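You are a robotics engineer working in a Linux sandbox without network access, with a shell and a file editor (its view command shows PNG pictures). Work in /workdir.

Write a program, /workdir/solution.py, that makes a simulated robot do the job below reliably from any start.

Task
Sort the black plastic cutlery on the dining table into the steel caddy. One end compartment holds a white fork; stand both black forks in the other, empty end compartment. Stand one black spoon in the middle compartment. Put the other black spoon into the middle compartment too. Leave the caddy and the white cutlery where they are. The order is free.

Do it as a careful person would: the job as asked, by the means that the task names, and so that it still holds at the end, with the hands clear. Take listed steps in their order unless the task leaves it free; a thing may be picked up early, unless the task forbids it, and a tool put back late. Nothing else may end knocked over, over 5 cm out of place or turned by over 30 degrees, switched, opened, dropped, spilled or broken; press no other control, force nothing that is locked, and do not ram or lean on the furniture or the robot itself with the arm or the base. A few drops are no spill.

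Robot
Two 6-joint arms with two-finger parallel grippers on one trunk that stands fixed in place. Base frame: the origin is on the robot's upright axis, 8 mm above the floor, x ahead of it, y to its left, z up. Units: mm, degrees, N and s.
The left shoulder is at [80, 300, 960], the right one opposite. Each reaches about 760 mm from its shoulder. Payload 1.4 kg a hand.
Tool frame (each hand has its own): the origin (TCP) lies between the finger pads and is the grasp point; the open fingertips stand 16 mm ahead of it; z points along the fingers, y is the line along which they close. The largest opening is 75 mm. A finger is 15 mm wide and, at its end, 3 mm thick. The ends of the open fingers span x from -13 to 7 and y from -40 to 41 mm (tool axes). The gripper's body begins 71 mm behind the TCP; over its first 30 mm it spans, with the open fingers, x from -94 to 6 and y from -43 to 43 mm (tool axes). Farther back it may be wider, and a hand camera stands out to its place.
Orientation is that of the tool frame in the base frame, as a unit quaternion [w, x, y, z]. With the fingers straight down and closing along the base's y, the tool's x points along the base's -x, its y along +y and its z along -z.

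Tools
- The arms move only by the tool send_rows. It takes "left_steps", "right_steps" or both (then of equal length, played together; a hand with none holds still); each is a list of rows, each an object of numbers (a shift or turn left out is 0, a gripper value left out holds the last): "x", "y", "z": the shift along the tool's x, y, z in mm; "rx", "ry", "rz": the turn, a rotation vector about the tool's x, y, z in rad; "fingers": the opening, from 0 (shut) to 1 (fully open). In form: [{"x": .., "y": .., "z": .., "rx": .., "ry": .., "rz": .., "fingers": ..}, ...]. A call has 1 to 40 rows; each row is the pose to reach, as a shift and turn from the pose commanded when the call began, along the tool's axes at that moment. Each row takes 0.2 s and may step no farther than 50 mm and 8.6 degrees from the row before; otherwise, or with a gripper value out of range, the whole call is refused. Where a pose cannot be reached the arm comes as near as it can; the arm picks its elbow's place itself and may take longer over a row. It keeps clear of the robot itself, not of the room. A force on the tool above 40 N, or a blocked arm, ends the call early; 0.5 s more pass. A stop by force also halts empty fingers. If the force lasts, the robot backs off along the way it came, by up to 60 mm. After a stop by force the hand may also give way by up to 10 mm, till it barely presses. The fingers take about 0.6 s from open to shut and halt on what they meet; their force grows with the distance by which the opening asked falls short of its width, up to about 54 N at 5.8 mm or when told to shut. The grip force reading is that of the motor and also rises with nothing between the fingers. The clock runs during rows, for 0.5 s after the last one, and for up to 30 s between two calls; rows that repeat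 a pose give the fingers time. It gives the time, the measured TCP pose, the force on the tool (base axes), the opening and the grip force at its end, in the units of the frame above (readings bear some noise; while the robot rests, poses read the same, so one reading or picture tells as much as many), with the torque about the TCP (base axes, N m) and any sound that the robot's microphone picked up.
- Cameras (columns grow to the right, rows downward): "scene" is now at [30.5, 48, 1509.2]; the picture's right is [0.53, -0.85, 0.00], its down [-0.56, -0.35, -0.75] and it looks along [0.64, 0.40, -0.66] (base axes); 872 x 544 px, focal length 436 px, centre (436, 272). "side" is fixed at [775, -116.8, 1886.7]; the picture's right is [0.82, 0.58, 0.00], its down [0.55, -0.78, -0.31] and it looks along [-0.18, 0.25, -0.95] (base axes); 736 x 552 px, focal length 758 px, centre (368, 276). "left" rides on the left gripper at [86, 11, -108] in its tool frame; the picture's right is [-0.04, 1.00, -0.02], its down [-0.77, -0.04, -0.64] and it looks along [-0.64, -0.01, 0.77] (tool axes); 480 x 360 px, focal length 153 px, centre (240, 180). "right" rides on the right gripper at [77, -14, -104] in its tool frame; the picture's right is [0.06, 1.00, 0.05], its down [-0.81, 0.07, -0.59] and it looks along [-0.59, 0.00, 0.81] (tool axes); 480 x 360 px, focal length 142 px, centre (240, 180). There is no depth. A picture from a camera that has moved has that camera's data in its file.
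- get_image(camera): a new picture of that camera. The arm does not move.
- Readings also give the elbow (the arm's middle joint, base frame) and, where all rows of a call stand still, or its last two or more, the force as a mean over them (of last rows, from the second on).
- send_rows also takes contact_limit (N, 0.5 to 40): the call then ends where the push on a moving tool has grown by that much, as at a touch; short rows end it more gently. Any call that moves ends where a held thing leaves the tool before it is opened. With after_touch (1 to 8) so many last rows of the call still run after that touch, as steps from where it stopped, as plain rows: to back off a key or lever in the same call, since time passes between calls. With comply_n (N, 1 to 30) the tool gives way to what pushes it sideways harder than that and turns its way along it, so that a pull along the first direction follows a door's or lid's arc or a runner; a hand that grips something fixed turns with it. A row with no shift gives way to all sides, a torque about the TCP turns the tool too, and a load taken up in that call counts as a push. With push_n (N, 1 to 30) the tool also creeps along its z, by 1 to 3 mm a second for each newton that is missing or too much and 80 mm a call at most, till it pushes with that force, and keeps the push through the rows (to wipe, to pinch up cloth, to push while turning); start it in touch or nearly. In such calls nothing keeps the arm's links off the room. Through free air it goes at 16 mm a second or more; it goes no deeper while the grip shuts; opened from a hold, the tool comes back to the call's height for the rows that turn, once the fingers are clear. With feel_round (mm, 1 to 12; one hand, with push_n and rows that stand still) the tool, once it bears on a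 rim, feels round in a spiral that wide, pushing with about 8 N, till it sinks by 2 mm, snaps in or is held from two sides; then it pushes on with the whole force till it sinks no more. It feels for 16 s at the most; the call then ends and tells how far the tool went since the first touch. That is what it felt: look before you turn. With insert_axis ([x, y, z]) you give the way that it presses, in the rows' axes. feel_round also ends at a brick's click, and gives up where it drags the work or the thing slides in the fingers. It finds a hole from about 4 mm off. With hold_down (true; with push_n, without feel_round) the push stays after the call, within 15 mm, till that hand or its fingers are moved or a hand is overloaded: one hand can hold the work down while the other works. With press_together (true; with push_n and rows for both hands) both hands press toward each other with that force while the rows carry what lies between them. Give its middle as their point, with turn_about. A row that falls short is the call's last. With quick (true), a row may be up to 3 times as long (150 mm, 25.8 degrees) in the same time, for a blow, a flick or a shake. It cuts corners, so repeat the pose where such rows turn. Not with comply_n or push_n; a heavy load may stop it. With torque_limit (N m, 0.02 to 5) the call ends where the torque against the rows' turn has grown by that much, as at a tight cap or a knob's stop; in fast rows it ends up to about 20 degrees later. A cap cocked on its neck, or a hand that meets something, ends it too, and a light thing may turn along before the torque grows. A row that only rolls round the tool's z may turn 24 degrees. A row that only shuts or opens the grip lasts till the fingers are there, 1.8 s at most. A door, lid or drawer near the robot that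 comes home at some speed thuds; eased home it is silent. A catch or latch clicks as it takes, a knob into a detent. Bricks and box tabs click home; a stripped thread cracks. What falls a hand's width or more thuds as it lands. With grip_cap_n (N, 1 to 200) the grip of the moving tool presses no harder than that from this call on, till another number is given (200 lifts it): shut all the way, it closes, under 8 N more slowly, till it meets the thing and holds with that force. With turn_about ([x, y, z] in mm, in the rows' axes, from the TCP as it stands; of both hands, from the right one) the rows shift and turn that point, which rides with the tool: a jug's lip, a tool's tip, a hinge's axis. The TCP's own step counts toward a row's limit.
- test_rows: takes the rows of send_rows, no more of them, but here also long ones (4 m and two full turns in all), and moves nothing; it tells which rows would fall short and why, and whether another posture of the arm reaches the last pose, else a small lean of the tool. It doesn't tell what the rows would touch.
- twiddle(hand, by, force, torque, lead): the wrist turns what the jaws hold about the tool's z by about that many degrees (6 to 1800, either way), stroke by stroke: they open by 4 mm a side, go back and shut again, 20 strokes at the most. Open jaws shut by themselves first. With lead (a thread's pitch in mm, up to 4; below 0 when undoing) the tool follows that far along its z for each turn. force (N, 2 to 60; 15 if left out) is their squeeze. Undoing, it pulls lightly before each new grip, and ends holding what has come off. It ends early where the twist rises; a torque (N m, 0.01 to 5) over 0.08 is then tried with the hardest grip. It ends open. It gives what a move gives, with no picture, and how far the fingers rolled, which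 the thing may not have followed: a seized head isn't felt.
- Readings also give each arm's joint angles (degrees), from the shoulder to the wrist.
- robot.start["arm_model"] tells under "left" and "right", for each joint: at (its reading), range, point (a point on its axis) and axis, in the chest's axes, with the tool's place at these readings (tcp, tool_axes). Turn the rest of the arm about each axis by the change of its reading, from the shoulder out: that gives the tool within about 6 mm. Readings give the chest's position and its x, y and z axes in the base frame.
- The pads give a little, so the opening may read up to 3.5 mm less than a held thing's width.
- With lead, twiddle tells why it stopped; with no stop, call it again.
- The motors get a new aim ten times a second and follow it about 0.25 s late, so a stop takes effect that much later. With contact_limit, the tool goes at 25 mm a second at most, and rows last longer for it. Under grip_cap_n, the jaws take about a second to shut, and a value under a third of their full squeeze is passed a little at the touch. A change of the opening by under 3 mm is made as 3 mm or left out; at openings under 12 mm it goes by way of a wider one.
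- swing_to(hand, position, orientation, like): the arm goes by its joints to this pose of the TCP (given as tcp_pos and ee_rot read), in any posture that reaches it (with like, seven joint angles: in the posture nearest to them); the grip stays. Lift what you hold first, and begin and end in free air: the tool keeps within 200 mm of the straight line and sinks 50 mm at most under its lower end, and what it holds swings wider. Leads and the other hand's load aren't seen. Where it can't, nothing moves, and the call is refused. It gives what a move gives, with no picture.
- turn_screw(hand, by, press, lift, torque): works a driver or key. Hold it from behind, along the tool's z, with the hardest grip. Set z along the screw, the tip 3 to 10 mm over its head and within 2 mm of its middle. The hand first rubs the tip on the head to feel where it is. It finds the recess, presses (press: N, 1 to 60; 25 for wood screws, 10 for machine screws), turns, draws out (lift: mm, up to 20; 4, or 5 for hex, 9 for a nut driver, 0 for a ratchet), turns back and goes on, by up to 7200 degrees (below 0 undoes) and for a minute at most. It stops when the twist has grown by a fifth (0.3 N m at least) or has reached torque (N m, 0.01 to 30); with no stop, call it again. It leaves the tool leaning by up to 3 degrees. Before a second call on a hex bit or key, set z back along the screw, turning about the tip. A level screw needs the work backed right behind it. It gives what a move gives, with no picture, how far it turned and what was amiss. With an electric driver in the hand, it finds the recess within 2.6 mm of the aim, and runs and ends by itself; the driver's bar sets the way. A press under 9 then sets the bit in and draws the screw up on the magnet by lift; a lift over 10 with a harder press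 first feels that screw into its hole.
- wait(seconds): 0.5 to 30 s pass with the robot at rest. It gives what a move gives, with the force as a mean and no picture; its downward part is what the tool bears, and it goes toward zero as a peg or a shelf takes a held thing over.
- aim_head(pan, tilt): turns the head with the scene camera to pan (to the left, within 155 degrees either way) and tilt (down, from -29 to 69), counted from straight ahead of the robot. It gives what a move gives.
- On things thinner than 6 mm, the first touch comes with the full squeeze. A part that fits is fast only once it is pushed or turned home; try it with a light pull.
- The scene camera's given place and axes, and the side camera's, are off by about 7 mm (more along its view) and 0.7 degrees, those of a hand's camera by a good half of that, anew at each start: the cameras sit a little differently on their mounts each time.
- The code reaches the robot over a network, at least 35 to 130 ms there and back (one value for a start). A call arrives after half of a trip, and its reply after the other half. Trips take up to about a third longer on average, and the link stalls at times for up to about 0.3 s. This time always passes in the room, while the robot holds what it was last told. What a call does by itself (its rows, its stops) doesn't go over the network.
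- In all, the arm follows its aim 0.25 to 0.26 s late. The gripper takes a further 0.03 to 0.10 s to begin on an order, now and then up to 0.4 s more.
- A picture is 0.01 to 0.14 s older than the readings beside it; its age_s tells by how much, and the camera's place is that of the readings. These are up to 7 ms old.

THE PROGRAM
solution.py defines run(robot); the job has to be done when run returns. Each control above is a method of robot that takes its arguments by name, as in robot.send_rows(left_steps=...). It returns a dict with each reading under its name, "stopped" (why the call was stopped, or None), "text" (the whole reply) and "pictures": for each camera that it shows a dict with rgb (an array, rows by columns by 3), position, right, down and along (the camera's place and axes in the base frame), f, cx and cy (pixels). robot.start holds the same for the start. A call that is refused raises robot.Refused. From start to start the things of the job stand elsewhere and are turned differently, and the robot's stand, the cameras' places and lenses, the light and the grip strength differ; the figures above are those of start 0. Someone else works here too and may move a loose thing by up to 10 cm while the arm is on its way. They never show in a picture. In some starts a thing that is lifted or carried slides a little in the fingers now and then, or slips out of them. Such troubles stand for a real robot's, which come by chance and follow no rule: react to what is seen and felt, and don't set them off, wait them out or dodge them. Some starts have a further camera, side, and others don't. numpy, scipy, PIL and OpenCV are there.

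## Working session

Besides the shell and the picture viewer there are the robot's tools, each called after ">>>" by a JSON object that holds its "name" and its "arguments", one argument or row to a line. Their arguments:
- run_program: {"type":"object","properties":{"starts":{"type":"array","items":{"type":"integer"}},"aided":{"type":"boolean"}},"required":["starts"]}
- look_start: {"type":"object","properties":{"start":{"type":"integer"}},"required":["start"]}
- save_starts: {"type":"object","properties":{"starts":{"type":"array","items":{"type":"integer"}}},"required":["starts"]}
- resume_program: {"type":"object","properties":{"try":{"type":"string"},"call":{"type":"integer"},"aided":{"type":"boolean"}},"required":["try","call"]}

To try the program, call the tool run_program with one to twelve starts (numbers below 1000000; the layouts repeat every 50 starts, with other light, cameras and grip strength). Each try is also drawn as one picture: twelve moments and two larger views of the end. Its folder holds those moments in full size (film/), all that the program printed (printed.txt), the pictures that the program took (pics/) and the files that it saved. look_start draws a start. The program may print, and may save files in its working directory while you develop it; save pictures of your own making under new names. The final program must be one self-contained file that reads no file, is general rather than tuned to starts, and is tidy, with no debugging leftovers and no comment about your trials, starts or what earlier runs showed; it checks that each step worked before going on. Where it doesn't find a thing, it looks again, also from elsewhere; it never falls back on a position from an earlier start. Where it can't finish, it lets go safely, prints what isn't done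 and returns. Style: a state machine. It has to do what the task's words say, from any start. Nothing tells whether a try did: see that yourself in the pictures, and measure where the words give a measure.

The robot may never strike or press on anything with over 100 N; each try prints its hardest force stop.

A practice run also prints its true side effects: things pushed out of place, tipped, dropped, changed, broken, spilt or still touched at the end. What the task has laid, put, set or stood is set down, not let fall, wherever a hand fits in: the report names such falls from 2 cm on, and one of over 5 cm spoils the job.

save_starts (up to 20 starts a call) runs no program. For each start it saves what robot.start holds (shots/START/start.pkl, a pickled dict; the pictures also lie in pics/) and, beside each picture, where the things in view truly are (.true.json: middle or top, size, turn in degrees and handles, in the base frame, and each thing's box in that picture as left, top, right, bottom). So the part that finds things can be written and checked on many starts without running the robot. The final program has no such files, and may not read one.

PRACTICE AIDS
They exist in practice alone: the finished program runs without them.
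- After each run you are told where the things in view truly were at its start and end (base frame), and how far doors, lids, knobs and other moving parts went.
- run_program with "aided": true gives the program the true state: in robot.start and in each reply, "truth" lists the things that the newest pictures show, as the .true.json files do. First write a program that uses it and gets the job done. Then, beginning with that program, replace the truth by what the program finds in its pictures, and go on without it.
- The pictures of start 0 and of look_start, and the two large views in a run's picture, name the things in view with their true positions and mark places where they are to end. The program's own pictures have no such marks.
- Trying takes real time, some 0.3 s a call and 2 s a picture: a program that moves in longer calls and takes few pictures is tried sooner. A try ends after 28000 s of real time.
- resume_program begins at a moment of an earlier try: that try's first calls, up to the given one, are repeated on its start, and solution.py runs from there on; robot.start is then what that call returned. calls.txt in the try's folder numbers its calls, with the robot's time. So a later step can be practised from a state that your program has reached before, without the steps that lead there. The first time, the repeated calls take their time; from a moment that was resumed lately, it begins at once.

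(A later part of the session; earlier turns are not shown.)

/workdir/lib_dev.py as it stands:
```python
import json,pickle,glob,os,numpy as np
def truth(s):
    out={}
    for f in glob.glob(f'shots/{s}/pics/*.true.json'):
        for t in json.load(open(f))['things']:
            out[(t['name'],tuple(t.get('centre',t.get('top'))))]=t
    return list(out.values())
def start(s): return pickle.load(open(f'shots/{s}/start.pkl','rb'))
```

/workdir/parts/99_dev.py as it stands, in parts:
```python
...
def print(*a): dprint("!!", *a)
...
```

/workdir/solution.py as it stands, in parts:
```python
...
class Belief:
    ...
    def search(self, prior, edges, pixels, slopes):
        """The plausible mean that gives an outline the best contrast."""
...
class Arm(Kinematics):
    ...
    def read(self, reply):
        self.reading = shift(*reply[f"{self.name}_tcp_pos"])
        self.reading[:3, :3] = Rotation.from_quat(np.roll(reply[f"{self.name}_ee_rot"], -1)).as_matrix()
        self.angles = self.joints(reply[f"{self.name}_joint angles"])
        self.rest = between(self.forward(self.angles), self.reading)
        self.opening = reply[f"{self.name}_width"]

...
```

```bash
cd /workdir && cat parts/80_sorter.py parts/99_dev.py
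```

```text
# ---------------------------------------------------------------- the state machine

class Sorter:
    """Each state does one step, checks it and returns the next state; a Setback leads to `recover`."""
    PARK = np.array([0.0, -22.0, 72.0, 0.0, 0.0, 0.0])  # hands up, out of the head camera's way
    MOST_GRASPS, MOST_SETBACKS = 24, 16

    def __init__(self, robot):
        self.robot, self.world = robot, World(robot)
        self.planner = Planner(self.world)
        self.head = np.array(robot.start["head pan, tilt"])
        self.calibrated = set()
        self.grip = self.spot = self.descent = None
        self.setbacks = []
        self.grasps = self.misses = self.unfound = 0

    @property
    def arm(self):
        return self.grip.arm

    @property
    def kind(self):
        return self.grip.piece.shape.kind

    def run(self):
        state = self.raise_arms
        while state:
            try:
                state = self.step(state)  # DEV
                continue  # DEV
                state = state()
            except (Setback, self.robot.Refused, np.linalg.LinAlgError) as trouble:
                print(f"{state.__name__}: {trouble}")
                self.setbacks.append(str(trouble))
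                state = self.recover if len(self.setbacks) < self.MOST_SETBACKS + 8 else self.report

    def raise_arms(self):
        for arm in self.world.arms.values():
            raised = arm.angles.copy()
            raised[1] = max(raised[1] - 25, self.PARK[1])
            arm.follow(np.vstack([np.linspace(arm.angles, raised, 10), np.linspace(raised, self.PARK, 30)]))
        return self.survey

    def survey(self):
        world = self.world
        world.lying, world.top = [], None
        for view in self.viewpoints():
            if world.top is None and not world.locate_caddy(view):
                continue
            top = world.locate_pieces(view)
            world.map_table(world.top or top)
            if world.missing() <= (self.unfound if world.lying else 0):
                break
        self.unfound = max(world.missing(), 0)
        return self.choose if world.lying else self.report

    def choose(self):
        """Pick the next move; the farther compartment is filled first, while the way to it is open."""
        if self.grasps >= self.MOST_GRASPS or len(self.setbacks) >= self.MOST_SETBACKS:
            return self.report
        shapes = [shape for shape in SHAPES if any(piece.shape is shape for piece in self.world.lying)]
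        shapes.sort(key=lambda shape: -norm((self.world.frame("caddy") @ shift(Caddy.MIDDLE[shape.kind]))[:2, 3]))
        for limit, shape in itertools.product((80.0, 300.0), shapes):
            cost, grip, self.spot = self.planner.choose(shape)
            if cost < limit:
                self.grip = grip
                self.cost = cost  # DEV
                return self.approach if self.arm in self.calibrated else self.calibrate
        return self.report

    def calibrate(self):
        """Learn the arm's errors and the table's height from two more views of the caddy."""
        for steepness in (70, 40):
            self.look_at_caddy(steepness)
        self.calibrated.add(self.arm)
        return self.choose

    def approach(self):
        """Go down over the piece in three stages, finding it anew at each."""
        world, arm, piece = self.world, self.arm, self.grip.piece
        planned = piece.shape
        self.grasps += 1
        self.planner.failed.append((planned, self.grip))  # until it has worked
        for height in (110, 45):
            above = self.planner.lifted(arm, world.pose(piece) @ self.grip.pose, height)
            self.travel(arm, arm.angles_for(above), self.grip.width + Planner.SPARE + 0.2 * (height - 45))
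            self.look_at_piece(FACE_UP if planned in FACE_UP else FACE_DOWN)
            if piece.shape is not planned or arm.slack(arm.angles_for(world.pose(piece) @ self.grip.pose)) < -1:
                return self.choose
        arm.settle(shift(z=Planner.HOVER) @ world.pose(piece) @ self.grip.pose, 3.0)
        self.look_at_piece([planned])
        return self.grasp if self.grip.width else self.rake

    def rake(self):
        arm, lies = self.arm, self.world.pose(self.grip.piece)
        arm.set_opening(0.0)
        self.touch_down(lies @ self.grip.pose, 20.0)
        arm.move(shift(*(self.spot - lies)[:2, 3], -6) @ arm.tool(), speed=40.0)
        return self.retire

    def grasp(self):
        world, arm, grip = self.world, self.arm, self.grip
        if self.touch_down(world.pose(grip.piece) @ grip.pose, 13.0):
            world.belief.measure(lambda: apply(arm.tool(), Gripper.tips(arm.opening))[:, 2].min() - world.table, 0, 1.2)
        world.take(grip)
        self.misses = 0
        arm.pinch()
        return self.lift

    def lift(self):
        self.feel_piece()
        self.planner.failed.clear()
        self.withdraw(self.arm)
        self.check_held(self.world.look(self.arm.name))
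        return self.carry if self.spot is None else self.lay_down

    def lay_down(self):
        world, arm = self.world, self.arm
        goal = shift(z=world.table - self.spot[2, 3]) @ self.spot @ self.grip.pose
        self.travel(arm, arm.angles_for(self.planner.lifted(arm, goal, 50)))
        self.feel_piece()
        arm.settle(shift(z=Planner.HOVER) @ goal, 4.0)
        self.touch_down(goal, 20.0)
        self.let_go()
        return self.retire

    def carry(self):
        self.check_held(self.look_at_caddy(45))
        self.plan_descent()
        self.travel(self.arm, self.arm.angles_for(self.descent[0]))
        return self.aim

    def aim(self):
        self.feel_piece()
        view = self.world.look("scene")
        if self.world.see(view, "caddy") == 0:
            raise Setback("the caddy is not where it was")
        self.world.see_held(self.world.look(self.arm.name))
        self.world.see(view, "held")
        self.plan_descent()
        self.arm.move(self.descent[0])
        self.arm.settle(self.descent[1], 3.0)
        return self.lower

    def lower(self):
        arm, seat = self.arm, self.descent[-1]
        for goal in (*self.descent[2:], seat, seat):
            if arm.held_up() or arm.tool()[2, 3] < seat[2, 3] + 1.5:
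                break
            arm.move(goal, speed=40.0)
            self.feel_piece()
        if arm.tool()[2, 3] > seat[2, 3] + 14:
            self.planner.blocked.append(self.world.in_caddy([self.grip.piece.shape.tip])[0, :2])
            raise Setback(f"the {self.kind} does not go down")
        return self.release

    def release(self):
        world, arm = self.world, self.arm
        along, heads = world.pose("held")[:3, 0], world.standing[self.kind]
        world.stand()
        self.planner.blocked.clear()
        self.let_go()
        arm.move(shift(*35 * along) @ arm.tool(), speed=40.0)
        arm.move(shift(z=15) @ arm.tool() @ shift(z=-30), speed=50.0)
        if not world.sees_head(world.look(arm.name), heads[-1]):
            heads.pop()
            raise Setback(f"the {self.kind} is not seen standing in the caddy")
        return self.retire

    def retire(self):
        for arm in self.world.arms.values():
            if not self.parked(arm):
                self.withdraw(arm)
                self.travel(arm, self.PARK)
        return self.survey

    def recover(self):
        world = self.world
        if world.top is None:
            return self.raise_arms
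        if world.held and (self.arm.opening < 1.5 or "left the tool" in self.setbacks[-1]):
            below = world.in_caddy(self.grip.piece.shape.spine[:7, :3]) * [1, 1, 0]
            if Caddy.room(below, Caddy.MIDDLE[self.kind]).min() > 0:  # it has slid into its compartment
                world.stand()
            self.let_go()
        if not world.held:
            return self.retire
        self.misses += 1
        if self.arm.tool()[2, 3] < world.table + 35 or self.misses > 5:
            self.let_go()
            return self.retire
        self.pull_out()
        if self.spot is None and self.misses < 3 and len(self.setbacks) < self.MOST_SETBACKS:
            return self.carry
        self.spot = self.planner.resting_place(self.grip)
        return self.lay_down

    def report(self):
        for kind, heads in self.world.standing.items():
            left = max(self.world.count(kind), 2) - len(heads)
            if left:
                print(f"Not done: {left} black {kind}(s) not put into the caddy.")

    # -- steps that several states share

    def viewpoints(self):
        """Pictures of the table: first from the head, then from other directions and from the hands."""
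        yield self.world.look("scene")
        for turn in ((20, 0), (-20, 0), (0, -12), (0, 12), (0, 0)):
            pan, tilt = np.clip(self.head + turn, (-150, -25), (150, 68)).tolist()
            self.robot.aim_head(pan=pan, tilt=tilt)
            self.world.belief.loosen(("scene", "mount"), [1, 1, 1, 0.2, 0.2, 0.2])
            yield self.world.look("scene")
        if self.world.top is None:
            return
        for arm, aside in itertools.product(self.world.arms.values(), (120, -120)):
            target = (self.world.pose("caddy") @ shift(y=aside))[:3, 3]
            self.travel(arm, self.planner.lookout(arm, target, 80))
            view = self.world.look(arm.name)
            self.world.see(view, "caddy")
            yield view
        self.travel(arm, self.PARK)

    def parked(self, arm):
        return np.abs(arm.angles - self.PARK).max() < 8

    def travel(self, arm, angles, opening=None):
        """Swing one arm to these joint angles, with the other one out of the way."""
        if arm.slack(angles) < -2:
            raise Setback("that is out of reach")
        if not self.parked(arm.partner):
            arm.partner.follow(self.planner.route(arm.partner, self.PARK))
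        arm.follow(self.planner.route(arm, angles), opening)

    def withdraw(self, arm):
        arm.trim = np.zeros(6)
        for height, speed in ((25, 50.0), (45, 80.0)):
            arm.move(self.planner.lifted(arm, arm.tool(), height), speed)

    def pull_out(self):
        """If the held piece is in the caddy, take it back up the way it came."""
        for goal in [] if self.descent is None else self.descent[::-1]:
            offset = goal[:3, 3] - self.arm.tool()[:3, 3]
            if offset[2] > 0 and norm(offset[:2]) < 40:
                self.arm.move(goal, speed=50.0)

    def touch_down(self, goal, window):
        """Lower the tool until it stalls within the window above the goal; False if it meets nothing."""
        arm = self.arm
        wanted = height = arm.tool()[2, 3] - goal[2, 3]
        while height - wanted < 4 + arm.give(arm.angles):
            if height < -9:
                return False
            wanted = min(wanted - 3.5, height - 2.5)
            arm.move(shift(z=wanted) @ goal)
            height = arm.tool()[2, 3] - goal[2, 3]
        if height > window:
            raise Setback("something is in the way of the fingers")
        return True

    def let_go(self):
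        self.arm.set_opening(max(self.arm.opening, self.grip.width) + Planner.RELEASE)
        self.world.held = self.descent = None
        self.arm.trim = np.zeros(6)

    def look_at_caddy(self, steepness):
        """A picture in which the hand's camera sees the caddy; tries other places if the first one fails."""
        world, arm = self.world, self.arm
        for angle in (steepness, 55, 80):
            self.travel(arm, self.planner.lookout(arm, (world.frame("caddy") @ shift(z=75))[:3, 3], angle))
            view = world.look(arm.name)
            if not world.held:
                world.see_fingers(view)
            if world.locate_caddy(view):
                for piece in world.lying:
                    world.see(view, piece)
                return view
        raise Setback("the hand does not see the caddy")

    def look_at_piece(self, shapes):
        view = self.world.look(self.arm.name)
        self.world.see_fingers(view)
        self.world.belief.loosen(self.grip.piece, [1.0, 1.0, 0.5])
        if not self.world.identify(view, self.grip.piece, shapes):
            raise Setback("the piece is not where it was")

    def feel_piece(self):
        if self.arm.opening < 1.5 or (self.spot is None and self.arm.opening < 0.5 * self.grip.width):
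            raise Setback(f"the fingers have no hold of the {self.kind}")

    def check_held(self, view):
        self.feel_piece()
        if self.spot is None and not self.world.see_held(view):
            raise Setback(f"the {self.kind} does not sit right in the fingers")

    def plan_descent(self):
        grip = np.linalg.inv(self.world.in_hand())
        cost, self.descent = self.planner.standing(self.arm, self.grip.piece.shape, grip, self.arm.opening)
        self.cost = cost  # DEV
        if cost > 80:
            raise Setback("the caddy cannot be reached with this grip")


def run(robot):
    Sorter(robot).run()


# ================================================================ development only
import os, pickle, time
np.set_printoptions(precision=1, suppress=True, linewidth=220)
_log = open("log.txt", "w"); os.makedirs("fit", exist_ok=True)
_S = dict(n=0, truth=None, t=0, img=None, view=None)
import builtins
def dprint(*a): builtins.print(*a, file=_log, flush=True)
def print(*a): dprint("!!", *a)
def _step(self, state):
    _S["sorter"] = self; t0 = time.process_time()
    dprint(f"== {state.__name__} t={_S['t']}")
    nxt = state(); w = self.world
    if state.__name__ == "survey" and w.top is not None:
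        dprint("  table", round(w.table, 1), round(w.scale, 3), "caddy", w.belief["caddy"], [(SHAPES.index(p.shape), w.belief[p].round()) for p in w.lying],
               w.scores)
        C = np.linalg.inv(w.pose("caddy"))
        dprint("  IN", [(t["name"][8], apply(C, [t["centre"]])[0].round(), t["tilt"], round(t["foot_top_z"][1] - t["foot_top_z"][0] - t["size"][0])) for t in _S["truth"] or [] if "plastic" in t["name"] and t["centre"][2] > w.table + 35])
        g = (np.clip(w.top.gray / np.percentile(w.top.gray, 99), 0, 1) * 255).astype(np.uint8); im = np.dstack([g] * 3)
        im[w.bare > 25, 0] //= 2; im[w.clutter < 0, 1] //= 3; im[~w.top.seen] //= 2
        cv2.imwrite(f"fit/{_S['n']:03d}_top.jpg", im[::-1])
    if state.__name__ == "choose" and self.grip:
        g = self.grip; pad = g.pose @ Gripper.PAD
        dprint(f"  cost {self.cost:.1f}", g.arm.name, g.piece.shape.kind + "v" * (g.piece.shape in FACE_DOWN), w.belief[g.piece], "pad", pad[:3, 3], "z", 100 * pad[:3, 2], "x", round(pad[0, 0]),
               "spot", None if self.spot is None else (self.spot[:2, 3], round(bearing(self.spot[:, 0]))), "q", g.arm.angles_for(w.pose(g.piece) @ g.pose),
               f"cpu {time.process_time() - t0:.1f}")
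    if state.__name__ in ("carry", "aim") and self.descent is not None:
        dprint(f"  cost {self.cost:.1f} seat", 100 * between(w.pose("caddy"), self.descent[-1] @ w.in_hand())[:2, 0], "head", round(bearing(between(w.pose("caddy"), self.descent[-1])[:, 2])), "q", self.arm.angles_for(self.descent[0]), self.arm.angles_for(self.descent[-1]))
    return nxt
Sorter.step = _step
_send = Arm.send
def send(self, poses, opening=None, **kw):
    try: _send(self, poses, opening, **kw)
    finally:
        w = _S["sorter"].world; lag = to_six(self.reading @ np.linalg.inv(self.command)); x = ""
        if w.held and "caddy" in w.belief.blocks:
            x = "tip", apply(between(w.pose("caddy"), w.frame("held")), [w.held.piece.shape.tip])[0]
        if "goal" in _S: g = _S.pop("goal"); x = *x, "off", self.tool()[:3, 3] - g[:3, 3], round(steps_apart(self.tool(), g, 1e9, 1), 1)
        dprint(f"    {_S['calls']} {self.name[0]} n{len(poses)} tool", self.tool()[:3, 3] - [0, 0, w.table], "lag", self.reading[:3, 3] - self.command[:3, 3],
               round(float(norm(lag[3:])), 1), "w", self.opening, *x, _S.pop("sound", ""))
Arm.send = send
_move = Arm.move
def move(self, goal, speed=100.0):
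    _S["goal"] = goal; _move(self, goal, speed)
Arm.move = move
_look = World.look
def look(self, camera):
    v = _look(self, camera); _S["n"] = v.n = _S["calls"]; v.truth = _S["truth"]
    pickle.dump(dict(pic=_S["pic"], truth=v.truth, mean=self.belief.mean, cov=self.belief.covariance, blocks={(f"Piece({self.pieces.index(k)})" if k in self.pieces else str(k)): b for k, b in self.belief.blocks.items()},
                     pose=v.pose, standing=self.standing, read=_S.get("read")), open(f"fit/{v.n:03d}_{camera}.pkl", "wb"))
    g = np.clip(v.rgb / np.percentile(v.rgb, 98), 0, 1) ** .7
    v.img = cv2.resize((g[..., ::-1] * 255).astype(np.uint8), None, fx=2, fy=2, interpolation=cv2.INTER_CUBIC)
    cv2.imwrite(f"fit/{v.n:03d}_{camera}.jpg", v.img)
    return v
World.look = look
def _note(self, view, label, r, extra=()):
    if r is None: return dprint(f"      {view.n} {view.name} {label}: out of sight")
    n, share, sur, off, st, px = self.belief.last
    for p, o, s in zip(px, off, st):
        if np.all(np.abs(p) < 5000):
            cv2.circle(view.img, tuple(int(x) for x in np.round(2 * p + .5)), 1, ((0, 255, 0) if r else (255, 200, 0)) if s > .1 and abs(o) < 1.4 else (0, 0, 255), -1)
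    cv2.imwrite(f"fit/{view.n:03d}_{view.name}.jpg", view.img)
    dprint(f"      {view.n} {view.name} {label}: {'ok' if r else 'FAIL'} n{n} {share:.2f} sur {sur:.0f}", *extra)
_see = World.see
def see(self, view, thing):
    r = _see(self, view, thing); x = [self.belief[thing]]
    if thing != "held": x += [f"z {self.table:.1f} s {self.scale:.3f}"]
    if view.truth:
        P = self.frame(thing); c = apply(P, [[0, 0, 61 if thing == "caddy" else 6]])[0]
        T = [t for t in view.truth if "centre" in t and (thing != "caddy" or "caddy" in t["name"])]
        t = min(T, key=lambda t: norm(c - t["centre"]), default=None)
        if t: x += ["ERR", c - t["centre"], round(wrap(bearing(P[:, 0]) - t["yaw"]), 1), round(np.degrees(np.arccos(P[2, 2] / self.scale * .9999999)) - t["tilt"], 1)]
    _note(self, view, thing if isinstance(thing, str) else thing.shape.kind + "v" * (thing.shape in FACE_DOWN) + str(self.pieces.index(thing)), r, x)
    return r
World.see = see
_seef = World.see_fingers
def see_fingers(self, view):
    r = _seef(self, view); _note(self, view, "fingers", r, [self.belief[view.name, "mount"]]); return r
World.see_fingers = see_fingers
_lpieces = World.locate_pieces
def locate_pieces(self, view):
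    for k, v in globals().pop('PRESET', {}).items(): self.standing[k] = [np.array(h) for h in v]
    return _lpieces(self, view)
World.locate_pieces = locate_pieces
class _Robot:
    def __init__(self, r): self.r = r; self.start = r.start; self.Refused = r.Refused; _S["calls"] = 0
    def __getattr__(self, name):
        def call(**kw):
            _S["calls"] += 1; rep = getattr(self.r, name)(**kw)
            _S["t"] = rep.get("time_s", _S["t"]); _S["truth"] = rep.get("truth")
            if name == "get_image": _S["pic"] = {k: v for k, v in rep["pictures"][kw["camera"]].items() if k != "rgb"}
            else: _S["read"] = {k: v for k, v in rep.items() if k not in ("pictures", "truth")}
            odd = {k: v for k, v in rep.items() if (k not in self.start and "allow" not in k and "mean" not in k) or (k == "stopped" and v)}
            if odd and name == "send_rows": _S["sound"] = odd
            return rep
        return call
def run(robot):
    for h in ("left", "right"):
        if h not in robot.start["pictures"]: robot.start["pictures"][h] = robot.get_image(camera=h)["pictures"][h]
    for k, v in globals().get("EXTRA", {}).items(): robot.start.setdefault(k, v)
    pickle.dump({k: v for k, v in robot.start.items()}, open("start.pkl", "wb"))
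    s = Sorter(_Robot(robot))
    try: s.run()
    finally: dprint("END cpu", round(time.process_time()), "grasps", s.grasps, "setbacks", len(s.setbacks))
```

```bash
cd /workdir && python3 - <<'E'
import ast,re,collections
src=open('solution.py').read()
t=ast.parse(src)
names=collections.Counter(re.findall(r'[A-Za-z_][A-Za-z_0-9]*',src))
for n in ast.walk(t):
    if isinstance(n,(ast.FunctionDef,ast.ClassDef)) and names[n.name]<2: print('unused def',n.name)
    if isinstance(n,ast.Name) and isinstance(n.ctx,ast.Store) and names[n.id]<2: print('unused name',n.id)
    if isinstance(n,ast.Attribute) and isinstance(n.ctx,ast.Store) and names[n.attr]<2: print('unused attr',n.attr)
print([l for l in src.splitlines() if re.search(r'DEV|truth|open\(|pickle',l)])
E
python3 -m pyflakes solution.py 2>&1 | head; grep -n '#' solution.py | cut -c1-170; timeout 500 python3 mock.py 3 0.0 2>&1 | tail -5
```

```text
unused def __add__
[]
python3.13: No module named pyflakes
19:# ---------------------------------------------------------------- geometry
128:    JOINT_STIFFNESS = 80000.0  # N mm / rad, at the shoulder and the elbow
135:        self.low[2] = 12.0 - self.FORE_SKEW  # keep the elbow bent
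136:        self.low[0], self.high[0] = sorted(np.sign(self.root[1]) * np.array([-71, 140]))  # and clear of the trunk
193:# ---------------------------------------------------------------- shapes, at scale 1
194:# A "part" is a convex body given by balls, as rows of x, y, z and radius.
202:    black: np.ndarray  # the lightest tone that the thing is known to have there, as a share of white
334:# ---------------------------------------------------------------- pictures
526:# ---------------------------------------------------------------- estimation
611:        shared = 0.3 ** 2 * normals @ normals.T + 0.4 ** 2  # errors that all edges of a picture have in common
623:        if share < 0.7:  # perhaps the belief is too sure of what this picture can tell
633:# ---------------------------------------------------------------- arms
641:    PLAY = [1.2, 1.2, 1.2, 0.25, 0.25, 0.25]  # the error that changes with the posture
758:# ---------------------------------------------------------------- the world
780:        self.belief.reset("table", [765.0, 1.0], [45.0, 0.07])  # any dining table's height; the things' scale
785:        self.standing = {"fork": [], "spoon": []}  # the two sides of each one's head, in the caddy's frame
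822:        if self.missing() < 0:  # then the last one of this kind has not stayed in the caddy
854:        return np.min([platform, caddy, *np.maximum(loose, np.divide(loose, 3))], 0)  # loose things are drawn too big
898:        least = {"held": 0.55, "caddy": 0.5}.get(thing, 0.42)  # a shadow on the table may hide one side
1008:# ---------------------------------------------------------------- planning
1017:    SPARE = 18.0  # how much wider than a piece the fingers open to take it
1018:    RELEASE = 10.0  # and to let it go
1023:        self.failed = []  # shapes and grips that have come to nothing since the last success
1024:        self.blocked = []  # places in the caddy's frame where the held piece would not go down
1068:        cost += 2 * shortfall(norm(poses[:, :3, 3] - arm.tool()[:3, 3]), 150.0)  # a new view tells more
1069:        if self.world.held:  # stay over the table
1131:        short = np.maximum(Caddy.HEIGHT + 3 - lowest, 0)  # where the hand would meet the rim first
1240:# ---------------------------------------------------------------- the state machine
1244:    PARK = np.array([0.0, -22.0, 72.0, 0.0, 0.0, 0.0])  # hands up, out of the head camera's way
1319:        self.planner.failed.append((planned, self.grip))  # until it has worked
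1419:            if Caddy.room(below, Caddy.MIDDLE[self.kind]).min() > 0:  # it has slid into its compartment
1440:    # -- steps that several states share
3 calls 164 seen 4 left 0 held False
```

>>> {"name": "run_program", "arguments": {
  "starts": [30,31,32,33,34,35,36,37,38,39]
}}

```text
start 30: the program ran to its end; ended at 385 s after 246 calls; force stops 0; side effects: none; picture: runs/034_start30/film.png
truly, at the start (base frame, mm): plastic fork middle [642.0, 118.0, 835.0], turned -63.0 degrees; left caddy compartment top [673.0, 455.0, 839.0], turned 32.0 degrees; plastic fork middle [682.0, 272.0, 835.0], turned -104.0 degrees; plastic spoon middle [506.0, 404.0, 835.0], turned -42.0 degrees; middle caddy compartment top [724.0, 486.0, 839.0], turned 32.0 degrees; plastic spoon middle [452.0, 291.0, 835.0], turned -62.0 degrees; cutlery caddy middle [724.0, 486.0, 892.0], turned 32.0 degrees; plastic fork middle [762.0, 539.0, 919.0], turned 131.0 degrees
truly, at the end (base frame, mm): plastic fork middle [666.0, 422.0, 920.0], turned -122.0 degrees; left caddy compartment top [673.0, 455.0, 839.0], turned 32.0 degrees; plastic fork middle [642.0, 461.0, 920.0], turned -149.0 degrees; plastic spoon middle [717.0, 455.0, 917.0], turned -101.0 degrees; middle caddy compartment top [724.0, 486.0, 839.0], turned 32.0 degrees; plastic spoon middle [693.0, 495.0, 917.0], turned -168.0 degrees

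start 31: the program ran to its end; ended at 341 s after 208 calls; force stops 0; side effects: none; picture: runs/034_start31/film.png
truly, at the start (base frame, mm): plastic fork middle [331.0, -556.0, 812.0], turned -169.0 degrees; left caddy compartment top [598.0, -515.0, 816.0], turned -38.0 degrees; plastic fork middle [455.0, -426.0, 812.0], turned 116.0 degrees; plastic spoon middle [686.0, -251.0, 812.0], turned 91.0 degrees; middle caddy compartment top [648.0, -553.0, 816.0], turned -38.0 degrees; plastic spoon middle [491.0, -307.0, 812.0], turned 103.0 degrees; plastic fork middle [411.0, -763.0, 812.0], turned 50.0 degrees; plastic fork middle [443.0, -755.0, 810.0], turned 53.0 degrees; plastic fork middle [459.0, -763.0, 818.0], turned 25.0 degrees; plastic spoon middle [441.0, -796.0, 818.0], turned 26.0 degrees; plastic fork middle [471.0, -770.0, 812.0], turned 47.0 degrees; plastic spoon middle [494.0, -794.0, 817.0], turned 71.0 degrees; plastic fork middle [453.0, -843.0, 812.0], turned 58.0 degrees; plastic fork middle [470.0, -864.0, 816.0], turned 35.0 degrees; plastic spoon middle [536.0, -768.0, 812.0], turned 60.0 degrees; plastic fork middle [493.0, -861.0, 820.0], turned 8.0 degrees
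truly, at the end (base frame, mm): plastic fork middle [594.0, -480.0, 903.0], turned 137.0 degrees; left caddy compartment top [598.0, -515.0, 816.0], turned -38.0 degrees; plastic fork middle [564.0, -516.0, 903.0], turned 155.0 degrees; plastic spoon middle [645.0, -519.0, 900.0], turned 111.0 degrees; middle caddy compartment top [648.0, -553.0, 816.0], turned -38.0 degrees; plastic spoon middle [614.0, -560.0, 900.0], turned 175.0 degrees

start 32: the program ran to its end; ended at 331 s after 201 calls; force stops 0; side effects: none; picture: runs/034_start32/film.png
truly, at the start (base frame, mm): plastic fork middle [322.0, -145.0, 709.0], turned 104.0 degrees; left caddy compartment top [513.0, 58.0, 712.0], turned -3.0 degrees; plastic fork middle [361.0, -11.0, 709.0], turned 157.0 degrees; plastic spoon middle [495.0, 176.0, 709.0], turned 18.0 degrees; middle caddy compartment top [566.0, 55.0, 712.0], turned -3.0 degrees; plastic spoon middle [335.0, 193.0, 709.0], turned -114.0 degrees; cutlery caddy middle [566.0, 55.0, 760.0], turned -3.0 degrees; plastic fork middle [620.0, 71.0, 784.0], turned 88.0 degrees; plastic fork middle [519.0, -218.0, 709.0], turned 87.0 degrees; plastic fork middle [536.0, -196.0, 707.0], turned 90.0 degrees; plastic fork middle [552.0, -192.0, 714.0], turned 62.0 degrees; plastic spoon middle [557.0, -225.0, 713.0], turned 63.0 degrees; plastic fork middle [564.0, -191.0, 709.0], turned 84.0 degrees
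truly, at the end (base frame, mm): plastic fork middle [490.0, 38.0, 786.0], turned -111.0 degrees; left caddy compartment top [513.0, 58.0, 712.0], turned -3.0 degrees; plastic fork middle [494.0, 80.0, 786.0], turned 176.0 degrees; plastic spoon middle [547.0, 77.0, 783.0], turned 147.0 degrees; middle caddy compartment top [566.0, 55.0, 712.0], turned -3.0 degrees; plastic spoon middle [556.0, 37.0, 776.0], turned -178.0 degrees

start 33: the program ran to its end; ended at 659 s after 322 calls; force stops 0; side effects: none; picture: runs/034_start33/film.png
truly, at the start (base frame, mm): plastic fork middle [679.0, 139.0, 794.0], turned 94.0 degrees; left caddy compartment top [689.0, 437.0, 798.0], turned 63.0 degrees; plastic fork middle [564.0, 250.0, 794.0], turned -175.0 degrees; plastic spoon middle [453.0, 577.0, 794.0], turned 168.0 degrees; middle caddy compartment top [717.0, 492.0, 798.0], turned 63.0 degrees; plastic spoon middle [384.0, 407.0, 794.0], turned -15.0 degrees; cutlery caddy middle [717.0, 492.0, 853.0], turned 63.0 degrees; plastic fork middle [725.0, 557.0, 880.0], turned 153.0 degrees
truly, at the end (base frame, mm): plastic fork middle [679.0, 139.0, 794.0], turned 94.0 degrees; left caddy compartment top [689.0, 437.0, 798.0], turned 63.0 degrees; plastic fork middle [650.0, 443.0, 884.0], turned -156.0 degrees; plastic spoon middle [719.0, 470.0, 875.0], turned -65.0 degrees; middle caddy compartment top [717.0, 492.0, 798.0], turned 63.0 degrees; plastic spoon middle [687.0, 481.0, 879.0], turned 159.0 degrees
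approach: the piece is not where it was
approach: the piece is not where it was
approach: the piece is not where it was
approach: the piece is not where it was
approach: the piece is not where it was
approach: the piece is not where it was
approach: the piece is not where it was
approach: the piece is not where it was
approach: the piece is not where it was
approach: the piece is not where it was
approach: the piece is not where it was
approach: the piece is not where it was
approach: the piece is not where it was
approach: the piece is not where it was
approach: the piece is not where it was
approach: the piece is not where it was
Not done: 1 black fork(s) not put into the caddy.

start 34: the program ran to its end; ended at 474 s after 292 calls; force stops 0; side effects: none; picture: runs/034_start34/film.png
truly, at the start (base frame, mm): plastic fork middle [273.0, -657.0, 792.0], turned 145.0 degrees; left caddy compartment top [476.0, -576.0, 795.0], turned -28.0 degrees; plastic fork middle [320.0, -586.0, 792.0], turned 114.0 degrees; plastic spoon middle [668.0, -398.0, 792.0], turned 175.0 degrees; middle caddy compartment top [529.0, -604.0, 795.0], turned -28.0 degrees; plastic spoon middle [534.0, -253.0, 792.0], turned -139.0 degrees; plastic fork middle [307.0, -788.0, 792.0], turned 46.0 degrees; plastic fork middle [338.0, -782.0, 790.0], turned 49.0 degrees; plastic fork middle [353.0, -791.0, 797.0], turned 21.0 degrees; plastic spoon middle [334.0, -823.0, 796.0], turned 22.0 degrees; plastic fork middle [365.0, -798.0, 792.0], turned 43.0 degrees; plastic spoon middle [385.0, -824.0, 796.0], turned 67.0 degrees; plastic fork middle [342.0, -869.0, 792.0], turned 54.0 degrees; plastic spoon middle [429.0, -801.0, 792.0], turned 57.0 degrees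; plastic fork middle [358.0, -891.0, 794.0], turned 31.0 degrees; plastic fork middle [381.0, -890.0, 799.0], turned 4.0 degrees
truly, at the end (base frame, mm): plastic fork middle [464.0, -546.0, 878.0], turned 137.0 degrees; left caddy compartment top [476.0, -576.0, 795.0], turned -28.0 degrees; plastic fork middle [444.0, -583.0, 878.0], turned 158.0 degrees; plastic spoon middle [520.0, -573.0, 875.0], turned 117.0 degrees; middle caddy compartment top [529.0, -604.0, 795.0], turned -28.0 degrees; plastic spoon middle [497.0, -615.0, 875.0], turned -154.0 degrees
approach: the piece is not where it was

start 35: the program ran to its end; ended at 19 s after 13 calls; force stops 0; side effects: none; picture: runs/034_start35/film.png
truly, at the start (base frame, mm): plastic fork middle [403.0, 715.0, 811.0], turned -179.0 degrees; left caddy compartment top [171.0, 762.0, 815.0], turned 78.0 degrees; plastic fork middle [219.0, 578.0, 811.0], turned 124.0 degrees; plastic spoon middle [-17.0, 694.0, 811.0], turned 78.0 degrees; middle caddy compartment top [183.0, 821.0, 815.0], turned 78.0 degrees; plastic spoon middle [91.0, 617.0, 811.0], turned 90.0 degrees; cutlery caddy middle [183.0, 821.0, 868.0], turned 78.0 degrees; plastic fork middle [174.0, 885.0, 895.0], turned 171.0 degrees; plastic spoon middle [379.0, 898.0, 811.0], turned -164.0 degrees; plastic fork middle [436.0, 824.0, 809.0], turned -171.0 degrees; plastic fork middle [430.0, 841.0, 816.0], turned 160.0 degrees; plastic fork middle [426.0, 854.0, 811.0], turned -177.0 degrees; plastic spoon middle [427.0, 887.0, 816.0], turned -153.0 degrees; plastic fork middle [464.0, 808.0, 811.0], turned -174.0 degrees; plastic spoon middle [466.0, 852.0, 816.0], turned 162.0 degrees; plastic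 spoon middle [418.0, 985.0, 811.0], turned -136.0 degrees
truly, at the end (base frame, mm): plastic fork middle [403.0, 715.0, 811.0], turned -179.0 degrees; left caddy compartment top [171.0, 762.0, 815.0], turned 78.0 degrees; plastic fork middle [219.0, 578.0, 811.0], turned 124.0 degrees; plastic spoon middle [-17.0, 694.0, 811.0], turned 78.0 degrees; middle caddy compartment top [183.0, 821.0, 815.0], turned 78.0 degrees; plastic spoon middle [91.0, 617.0, 811.0], turned 90.0 degrees
Not done: 2 black fork(s) not put into the caddy.
Not done: 2 black spoon(s) not put into the caddy.

start 36: the program ran to its end; ended at 321 s after 198 calls; force stops 0; side effects: none; picture: runs/034_start36/film.png
truly, at the start (base frame, mm): plastic fork middle [294.0, -201.0, 740.0], turned -92.0 degrees; left caddy compartment top [508.0, -8.0, 743.0], turned 5.0 degrees; plastic fork middle [427.0, -160.0, 740.0], turned -143.0 degrees; plastic spoon middle [408.0, 251.0, 739.0], turned -129.0 degrees; middle caddy compartment top [564.0, -3.0, 743.0], turned 5.0 degrees; plastic spoon middle [329.0, 142.0, 739.0], turned -74.0 degrees; plastic fork middle [563.0, -273.0, 740.0], turned 95.0 degrees; plastic fork middle [578.0, -248.0, 738.0], turned 98.0 degrees; plastic fork middle [593.0, -242.0, 745.0], turned 69.0 degrees; plastic spoon middle [602.0, -275.0, 745.0], turned 70.0 degrees; plastic fork middle [605.0, -239.0, 740.0], turned 91.0 degrees; small flowered vase middle [605.0, 412.0, 767.0], turned -7.0 degrees; plastic spoon middle [635.0, -241.0, 744.0], turned 116.0 degrees; plastic fork middle [640.0, -298.0, 740.0], turned 102.0 degrees; plastic fork middle [665.0, -300.0, 743.0], turned 80.0 degrees; plastic spoon middle [645.0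, -197.0, 739.0], turned 105.0 degrees
truly, at the end (base frame, mm): plastic fork middle [484.0, 11.0, 820.0], turned 163.0 degrees; left caddy compartment top [508.0, -8.0, 743.0], turned 5.0 degrees; plastic fork middle [488.0, -29.0, 820.0], turned -176.0 degrees; plastic spoon middle [545.0, -28.0, 817.0], turned -153.0 degrees; middle caddy compartment top [563.0, -3.0, 743.0], turned 5.0 degrees; plastic spoon middle [541.0, 27.0, 817.0], turned 135.0 degrees

start 37: the program ran to its end; ended at 402 s after 258 calls; force stops 0; side effects: none; picture: runs/034_start37/film.png
truly, at the start (base frame, mm): plastic fork middle [232.0, -703.0, 801.0], turned 146.0 degrees; left caddy compartment top [485.0, -643.0, 805.0], turned -50.0 degrees; plastic fork middle [293.0, -542.0, 801.0], turned -70.0 degrees; plastic spoon middle [594.0, -454.0, 801.0], turned 9.0 degrees; middle caddy compartment top [522.0, -687.0, 805.0], turned -50.0 degrees; plastic spoon middle [540.0, -311.0, 801.0], turned -157.0 degrees; cutlery caddy middle [522.0, -687.0, 857.0], turned -50.0 degrees
truly, at the end (base frame, mm): plastic fork middle [488.0, -611.0, 885.0], turned 131.0 degrees; left caddy compartment top [484.0, -643.0, 805.0], turned -50.0 degrees; plastic fork middle [452.0, -639.0, 885.0], turned 138.0 degrees; plastic spoon middle [533.0, -666.0, 874.0], turned 129.0 degrees; middle caddy compartment top [522.0, -687.0, 805.0], turned -50.0 degrees; plastic spoon middle [493.0, -686.0, 881.0], turned 137.0 degrees

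start 38: the program ran to its end; ended at 279 s after 165 calls; force stops 0; side effects: none; picture: runs/034_start38/film.png
truly, at the start (base frame, mm): plastic fork middle [449.0, -197.0, 710.0], turned 16.0 degrees; left caddy compartment top [534.0, -34.0, 713.0], turned 1.0 degrees; plastic fork middle [361.0, -82.0, 710.0], turned 131.0 degrees; plastic spoon middle [482.0, 103.0, 710.0], turned 169.0 degrees; middle caddy compartment top [592.0, -34.0, 713.0], turned 1.0 degrees; plastic spoon middle [329.0, 168.0, 710.0], turned 70.0 degrees; cutlery caddy middle [592.0, -34.0, 766.0], turned 1.0 degrees; plastic fork middle [557.0, -302.0, 710.0], turned 93.0 degrees; plastic fork middle [573.0, -278.0, 708.0], turned 95.0 degrees; plastic fork middle [587.0, -274.0, 715.0], turned 67.0 degrees; plastic spoon middle [596.0, -306.0, 716.0], turned 68.0 degrees; plastic fork middle [600.0, -271.0, 710.0], turned 89.0 degrees; plastic fork middle [647.0, -13.0, 791.0], turned 91.0 degrees
truly, at the end (base frame, mm): plastic fork middle [511.0, -12.0, 794.0], turned -176.0 degrees; left caddy compartment top [534.0, -34.0, 713.0], turned 1.0 degrees; plastic fork middle [511.0, -57.0, 794.0], turned -156.0 degrees; plastic spoon middle [571.0, -10.0, 790.0], turned 144.0 degrees; middle caddy compartment top [592.0, -34.0, 713.0], turned 1.0 degrees; plastic spoon middle [571.0, -58.0, 790.0], turned -140.0 degrees

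start 39: the program ran to its end; ended at 459 s after 266 calls; force stops 0; side effects: none; picture: runs/034_start39/film.png
truly, at the start (base frame, mm): plastic fork middle [337.0, -143.0, 742.0], turned -177.0 degrees; left caddy compartment top [489.0, 17.0, 746.0], turned 0.0 degrees; plastic fork middle [281.0, -63.0, 742.0], turned -160.0 degrees; plastic spoon middle [361.0, 66.0, 742.0], turned 76.0 degrees; middle caddy compartment top [551.0, 17.0, 746.0], turned 0.0 degrees; plastic spoon middle [362.0, 218.0, 742.0], turned 154.0 degrees; plastic fork middle [510.0, -259.0, 742.0], turned 92.0 degrees; plastic fork middle [527.0, -235.0, 740.0], turned 94.0 degrees; plastic fork middle [542.0, -230.0, 748.0], turned 66.0 degrees; plastic spoon middle [550.0, -264.0, 748.0], turned 67.0 degrees; plastic fork middle [555.0, -227.0, 742.0], turned 89.0 degrees; plastic fork middle [586.0, -288.0, 742.0], turned 99.0 degrees; plastic spoon middle [585.0, -230.0, 747.0], turned 113.0 degrees; plastic fork middle [609.0, -291.0, 746.0], turned 80.0 degrees; small flowered vase middle [587.0, 425.0, 770.0], turned -10.0 degrees; plastic fork middle [624.0, -276.0, 750.0], turned 50.0 degrees
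truly, at the end (base frame, mm): plastic fork middle [467.0, 42.0, 830.0], turned -179.0 degrees; left caddy compartment top [489.0, 17.0, 746.0], turned 0.0 degrees; plastic fork middle [479.0, -19.0, 830.0], turned -98.0 degrees; plastic spoon middle [541.0, 37.0, 819.0], turned 174.0 degrees; middle caddy compartment top [550.0, 17.0, 746.0], turned 0.0 degrees; plastic spoon middle [541.0, -3.0, 819.0], turned -173.0 degrees
approach: the piece is not where it was
```

View /workdir/runs/034_start35/film.png

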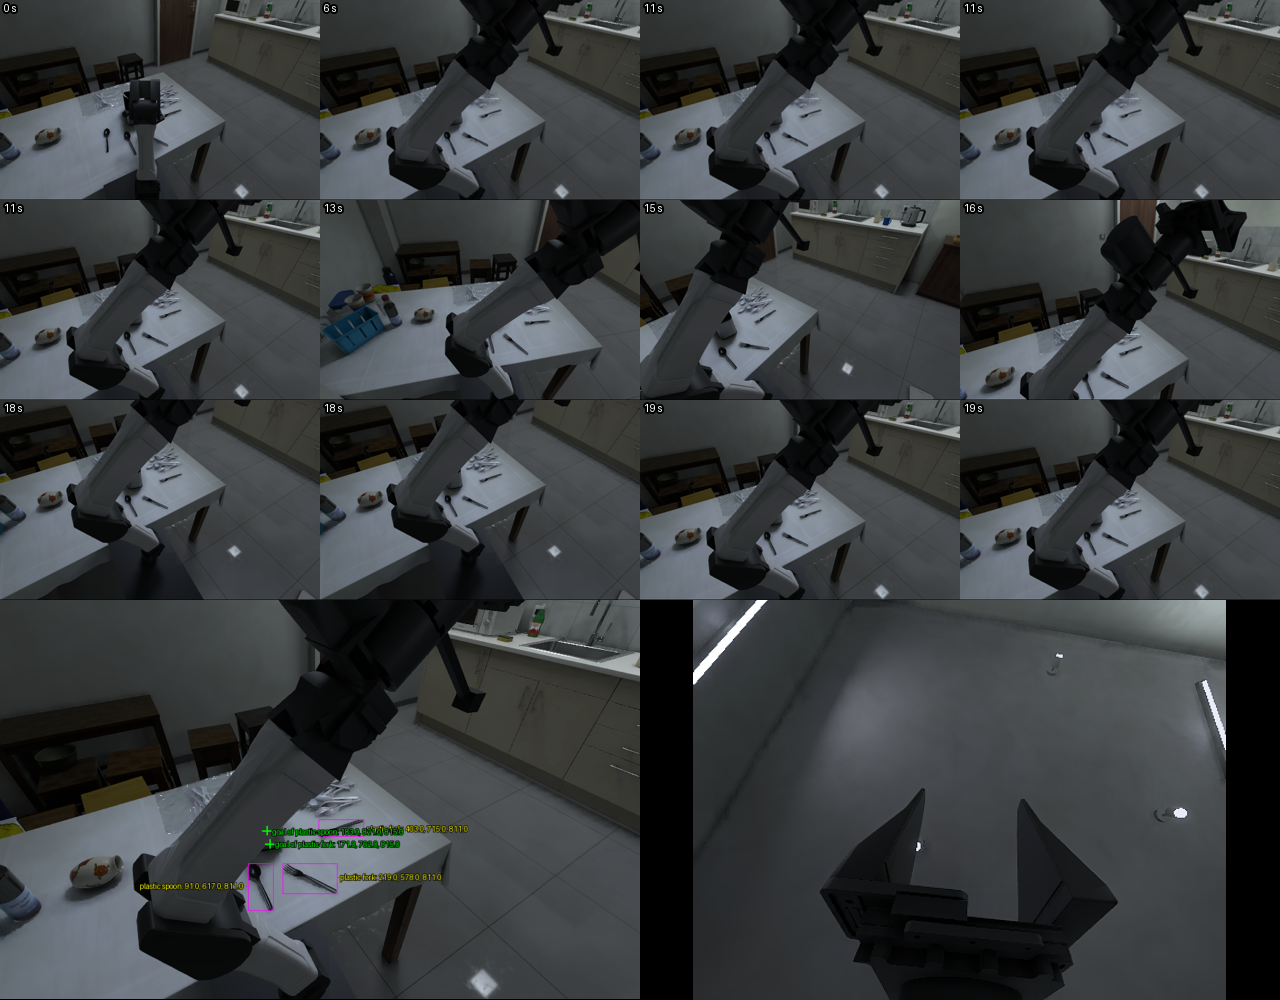

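View /workdir/runs/034_start33/film.png

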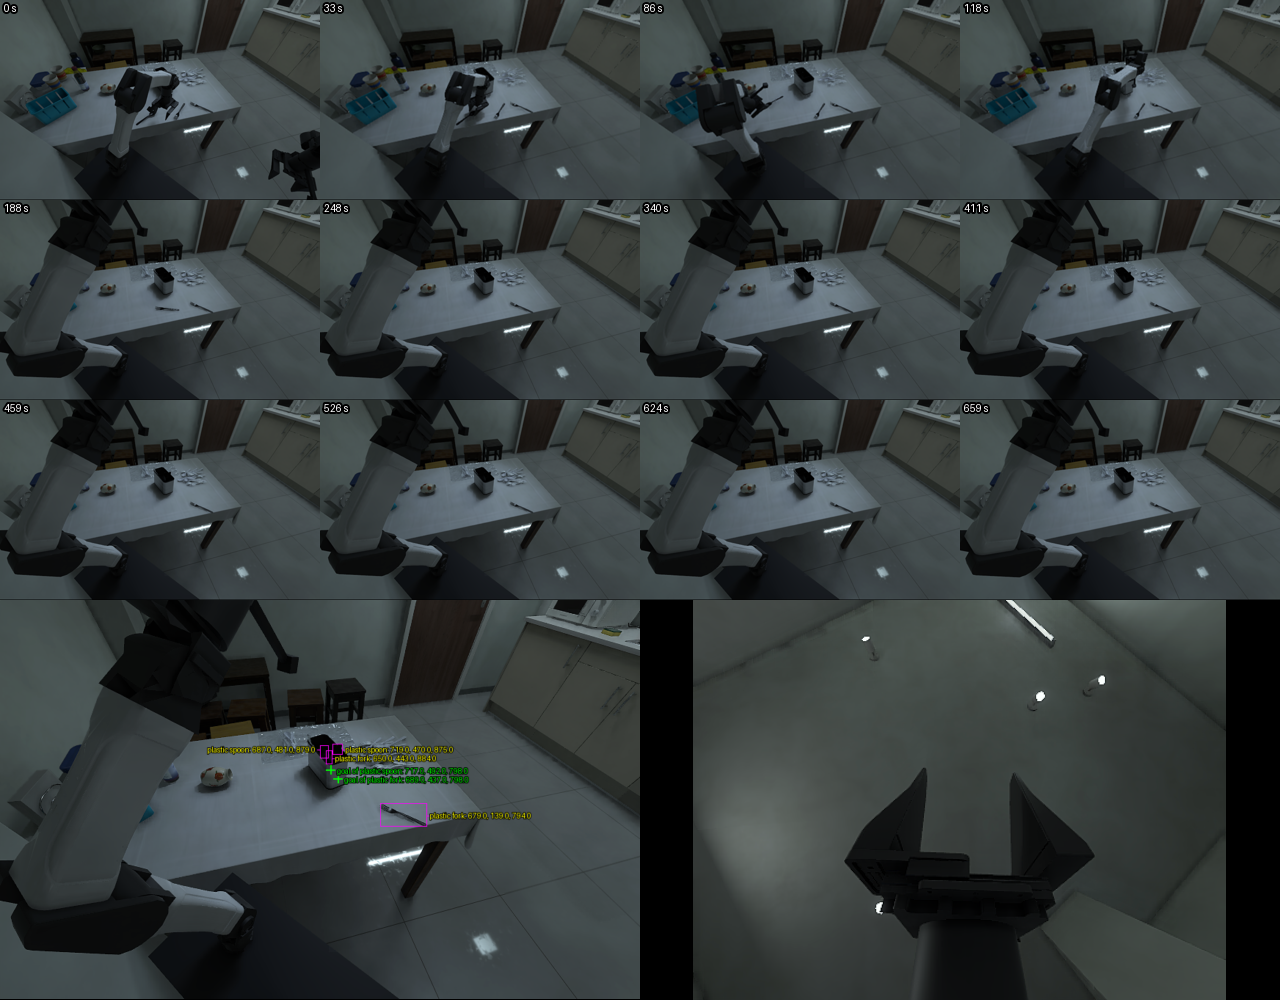

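```bash
cd /workdir && ls runs/034_start35 runs/034_start35/pics; cat runs/034_start35/calls.txt | cut -c1-200; ls runs/034_start33/pics | grep png | tr '\n' ' '; ls; ls tmp shots
```

```text
runs/034_start35:
calls.txt
film
film.png
pics
printed.txt
solution.py

runs/034_start35/pics:
000_left.json
000_left.png
000_right.json
000_right.png
000_scene.json
000_scene.png
000_side.json
000_side.png
005_scene.json
005_scene.png
007_scene.json
007_scene.png
009_scene.json
009_scene.png
011_scene.json
011_scene.png
013_scene.json
013_scene.png
015_scene.json
015_scene.png
1 6.1 s send_rows
2 11.3 s send_rows
3 11.4 s get_image
4 12.8 s aim_head
5 12.9 s get_image
6 14.5 s aim_head
7 14.6 s get_image
8 15.9 s aim_head
9 16.0 s get_image
10 17.4 s aim_head
11 17.5 s get_image
12 18.8 s aim_head
13 18.9 s get_image
000_left.png 000_right.png 000_scene.png 000_side.png 005_scene.png 008_left.png 010_left.png 013_left.png 015_left.png 018_left.png 031_left.png 034_left.png 036_scene.png 037_left.png 050_left.png 055_scene.png 058_left.png 060_left.png 062_left.png 078_left.png 081_left.png 083_scene.png 084_left.png 099_left.png 104_scene.png 107_left.png 109_left.png 111_left.png 124_left.png 140_scene.png 143_left.png 145_left.png 147_left.png 161_left.png 164_left.png 166_scene.png 167_left.png 179_left.png 183_scene.png 185_left.png 187_left.png 190_left.png 194_scene.png 196_left.png 199_left.png 203_scene.png 205_left.png 207_left.png 210_left.png 214_scene.png 216_left.png 218_left.png 223_scene.png 225_left.png 227_left.png 232_scene.png 234_left.png 236_left.png 238_left.png 243_scene.png 245_left.png 247_left.png 249_left.png 254_scene.png 256_left.png 258_left.png 261_left.png 266_scene.png 268_left.png 270_left.png 272_left.png 277_scene.png 279_left.png 281_left.png 284_left.png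 286_left.png 289_left.png 293_scene.png 295_left.png 297_left.png 299_left.png 303_scene.png 305_left.png 307_left.png 311_scene.png 313_left.png 315_left.png 317_left.png 321_scene.png 323_left.png 325_left.png 328_left.png 332_scene.png 334_left.png 336_left.png 339_left.png 343_scene.png 345_left.png 347_left.png 349_left.png 351_left.png 354_left.png 359_scene.png __pycache__
build.sh
dev.py
lg.sh
lib_dev.py
mock.py
mont.py
old
parts
pics
preset.py
runs
shots
sm.sh
solution.py
src
start0
sub.py
tmp
shots:
0
1
10
11
12
13
14
15
16
17
18
19
2
20
21
22
23
24
25
26
27
28
29
3
4
5
6
7
8
9

tmp:
a.png
b_old.txt
cam
cam_old
err.py
err2.py
flip_exp.py
fric_exp.py
id.pkl
id2.pkl
l.txt
m.png
m0.png
m1.png
m2.png
m3.png
m4.png
ov.py
prof.py
replay.py
res.pkl
room.py
side.png
t3.py
t_bench.py
t_c.py
t_cadshape.py
t_cam.py
t_det.py
t_f.py
t_f2.py
t_far.py
t_fing.py
t_fing2.py
t_fric.py
t_fric2.py
t_gr.py
t_gray.py
t_head.py
t_id.py
t_id2.py
t_id3.py
t_lay.py
t_model.py
t_model2.py
t_model3.py
t_model4.py
t_model5.py
t_model6.py
t_move.py
t_moved.py
t_off.py
t_plan.py
t_rel.py
t_stat.py
t_sur.py
t_top.py
top.py
```

```bash
cd /workdir && cat mont.py; python3 - <<'E'
import cv2,numpy as np
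fs=[185,187,190,196,199,205,207,210,216,218,225,227]
ims=[]
for f in fs:
    im=cv2.imread(f'runs/034_start33/pics/{f}_left.png').astype(np.float32)
    im=(np.clip(im/np.percentile(im,99),0,1)**.8*255).astype(np.uint8)
    cv2.putText(im,str(f),(5,20),0,.7,(0,255,255),2); ims.append(im)
cv2.imwrite('tmp/m.png',np.vstack([np.hstack(ims[i:i+3]) for i in range(0,12,3)]))
E
sed -n 160,215p runs/034_start33/calls.txt | tr '\n' ';'
```

```text
import sys,cv2,numpy as np
def mont(files,out,cols=2,w=None,gamma=0.7):
    ims=[cv2.imread(f) if isinstance(f,str) else f for f in files]
    if w: ims=[cv2.resize(i,(w,int(i.shape[0]*w/i.shape[1])),interpolation=cv2.INTER_AREA if w<i.shape[1] else cv2.INTER_CUBIC) for i in ims]
    H=max(i.shape[0] for i in ims);W=max(i.shape[1] for i in ims)
    rows=-(-len(ims)//cols); M=np.zeros((rows*H,cols*W,3),np.uint8)
    for k,i in enumerate(ims):
        M[k//cols*H:k//cols*H+i.shape[0],k%cols*W:k%cols*W+i.shape[1]]=(255*(i/255.)**gamma).astype(np.uint8)
        if isinstance(files[k],str): cv2.putText(M,files[k].split('/')[-1][:-4],(k%cols*W+3,k//cols*H+14),0,.45,(0,255,255),1)
    cv2.imwrite(out,M)
if __name__=='__main__': mont(sys.argv[4:],sys.argv[1],int(sys.argv[2]),int(sys.argv[3]) or None)
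160 259.7 s send_rows;161 259.8 s get_image;162 261.4 s send_rows;163 261.4 s get_image;164 263.3 s send_rows;165 264.7 s send_rows;166 270.3 s send_rows;167 270.4 s get_image;168 282.4 s send_rows;169 282.5 s get_image;170 284.8 s send_rows;171 284.8 s get_image;172 286.8 s send_rows;173 288.2 s send_rows;174 293.7 s send_rows;175 293.8 s get_image;176 305.5 s send_rows;177 305.5 s get_image;178 307.4 s send_rows;179 307.4 s get_image;180 309.4 s send_rows;181 309.4 s get_image;182 311.2 s send_rows;183 312.6 s send_rows;184 318.2 s send_rows;185 318.3 s get_image;186 329.4 s send_rows;187 329.4 s get_image;188 331.7 s send_rows;189 331.8 s get_image;190 333.8 s send_rows;191 335.1 s send_rows;192 340.4 s send_rows;193 340.5 s get_image;194 351.9 s send_rows;195 352.0 s get_image;196 354.1 s send_rows;197 354.2 s get_image;198 356.0 s send_rows;199 357.4 s send_rows;200 362.9 s send_rows;201 362.9 s get_image;202 373.5 s send_rows;203 373.6 s get_image;204 375.8 s send_rows;205 375.8 s get_image;206 377.4 s send_rows;207 377.5 s get_image;208 379.2 s send_rows;209 380.6 s send_rows;210 386.2 s send_rows;211 386.3 s get_image;212 397.6 s send_rows;213 397.7 s get_image;214 399.6 s send_rows;215 399.7 s get_image;
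```

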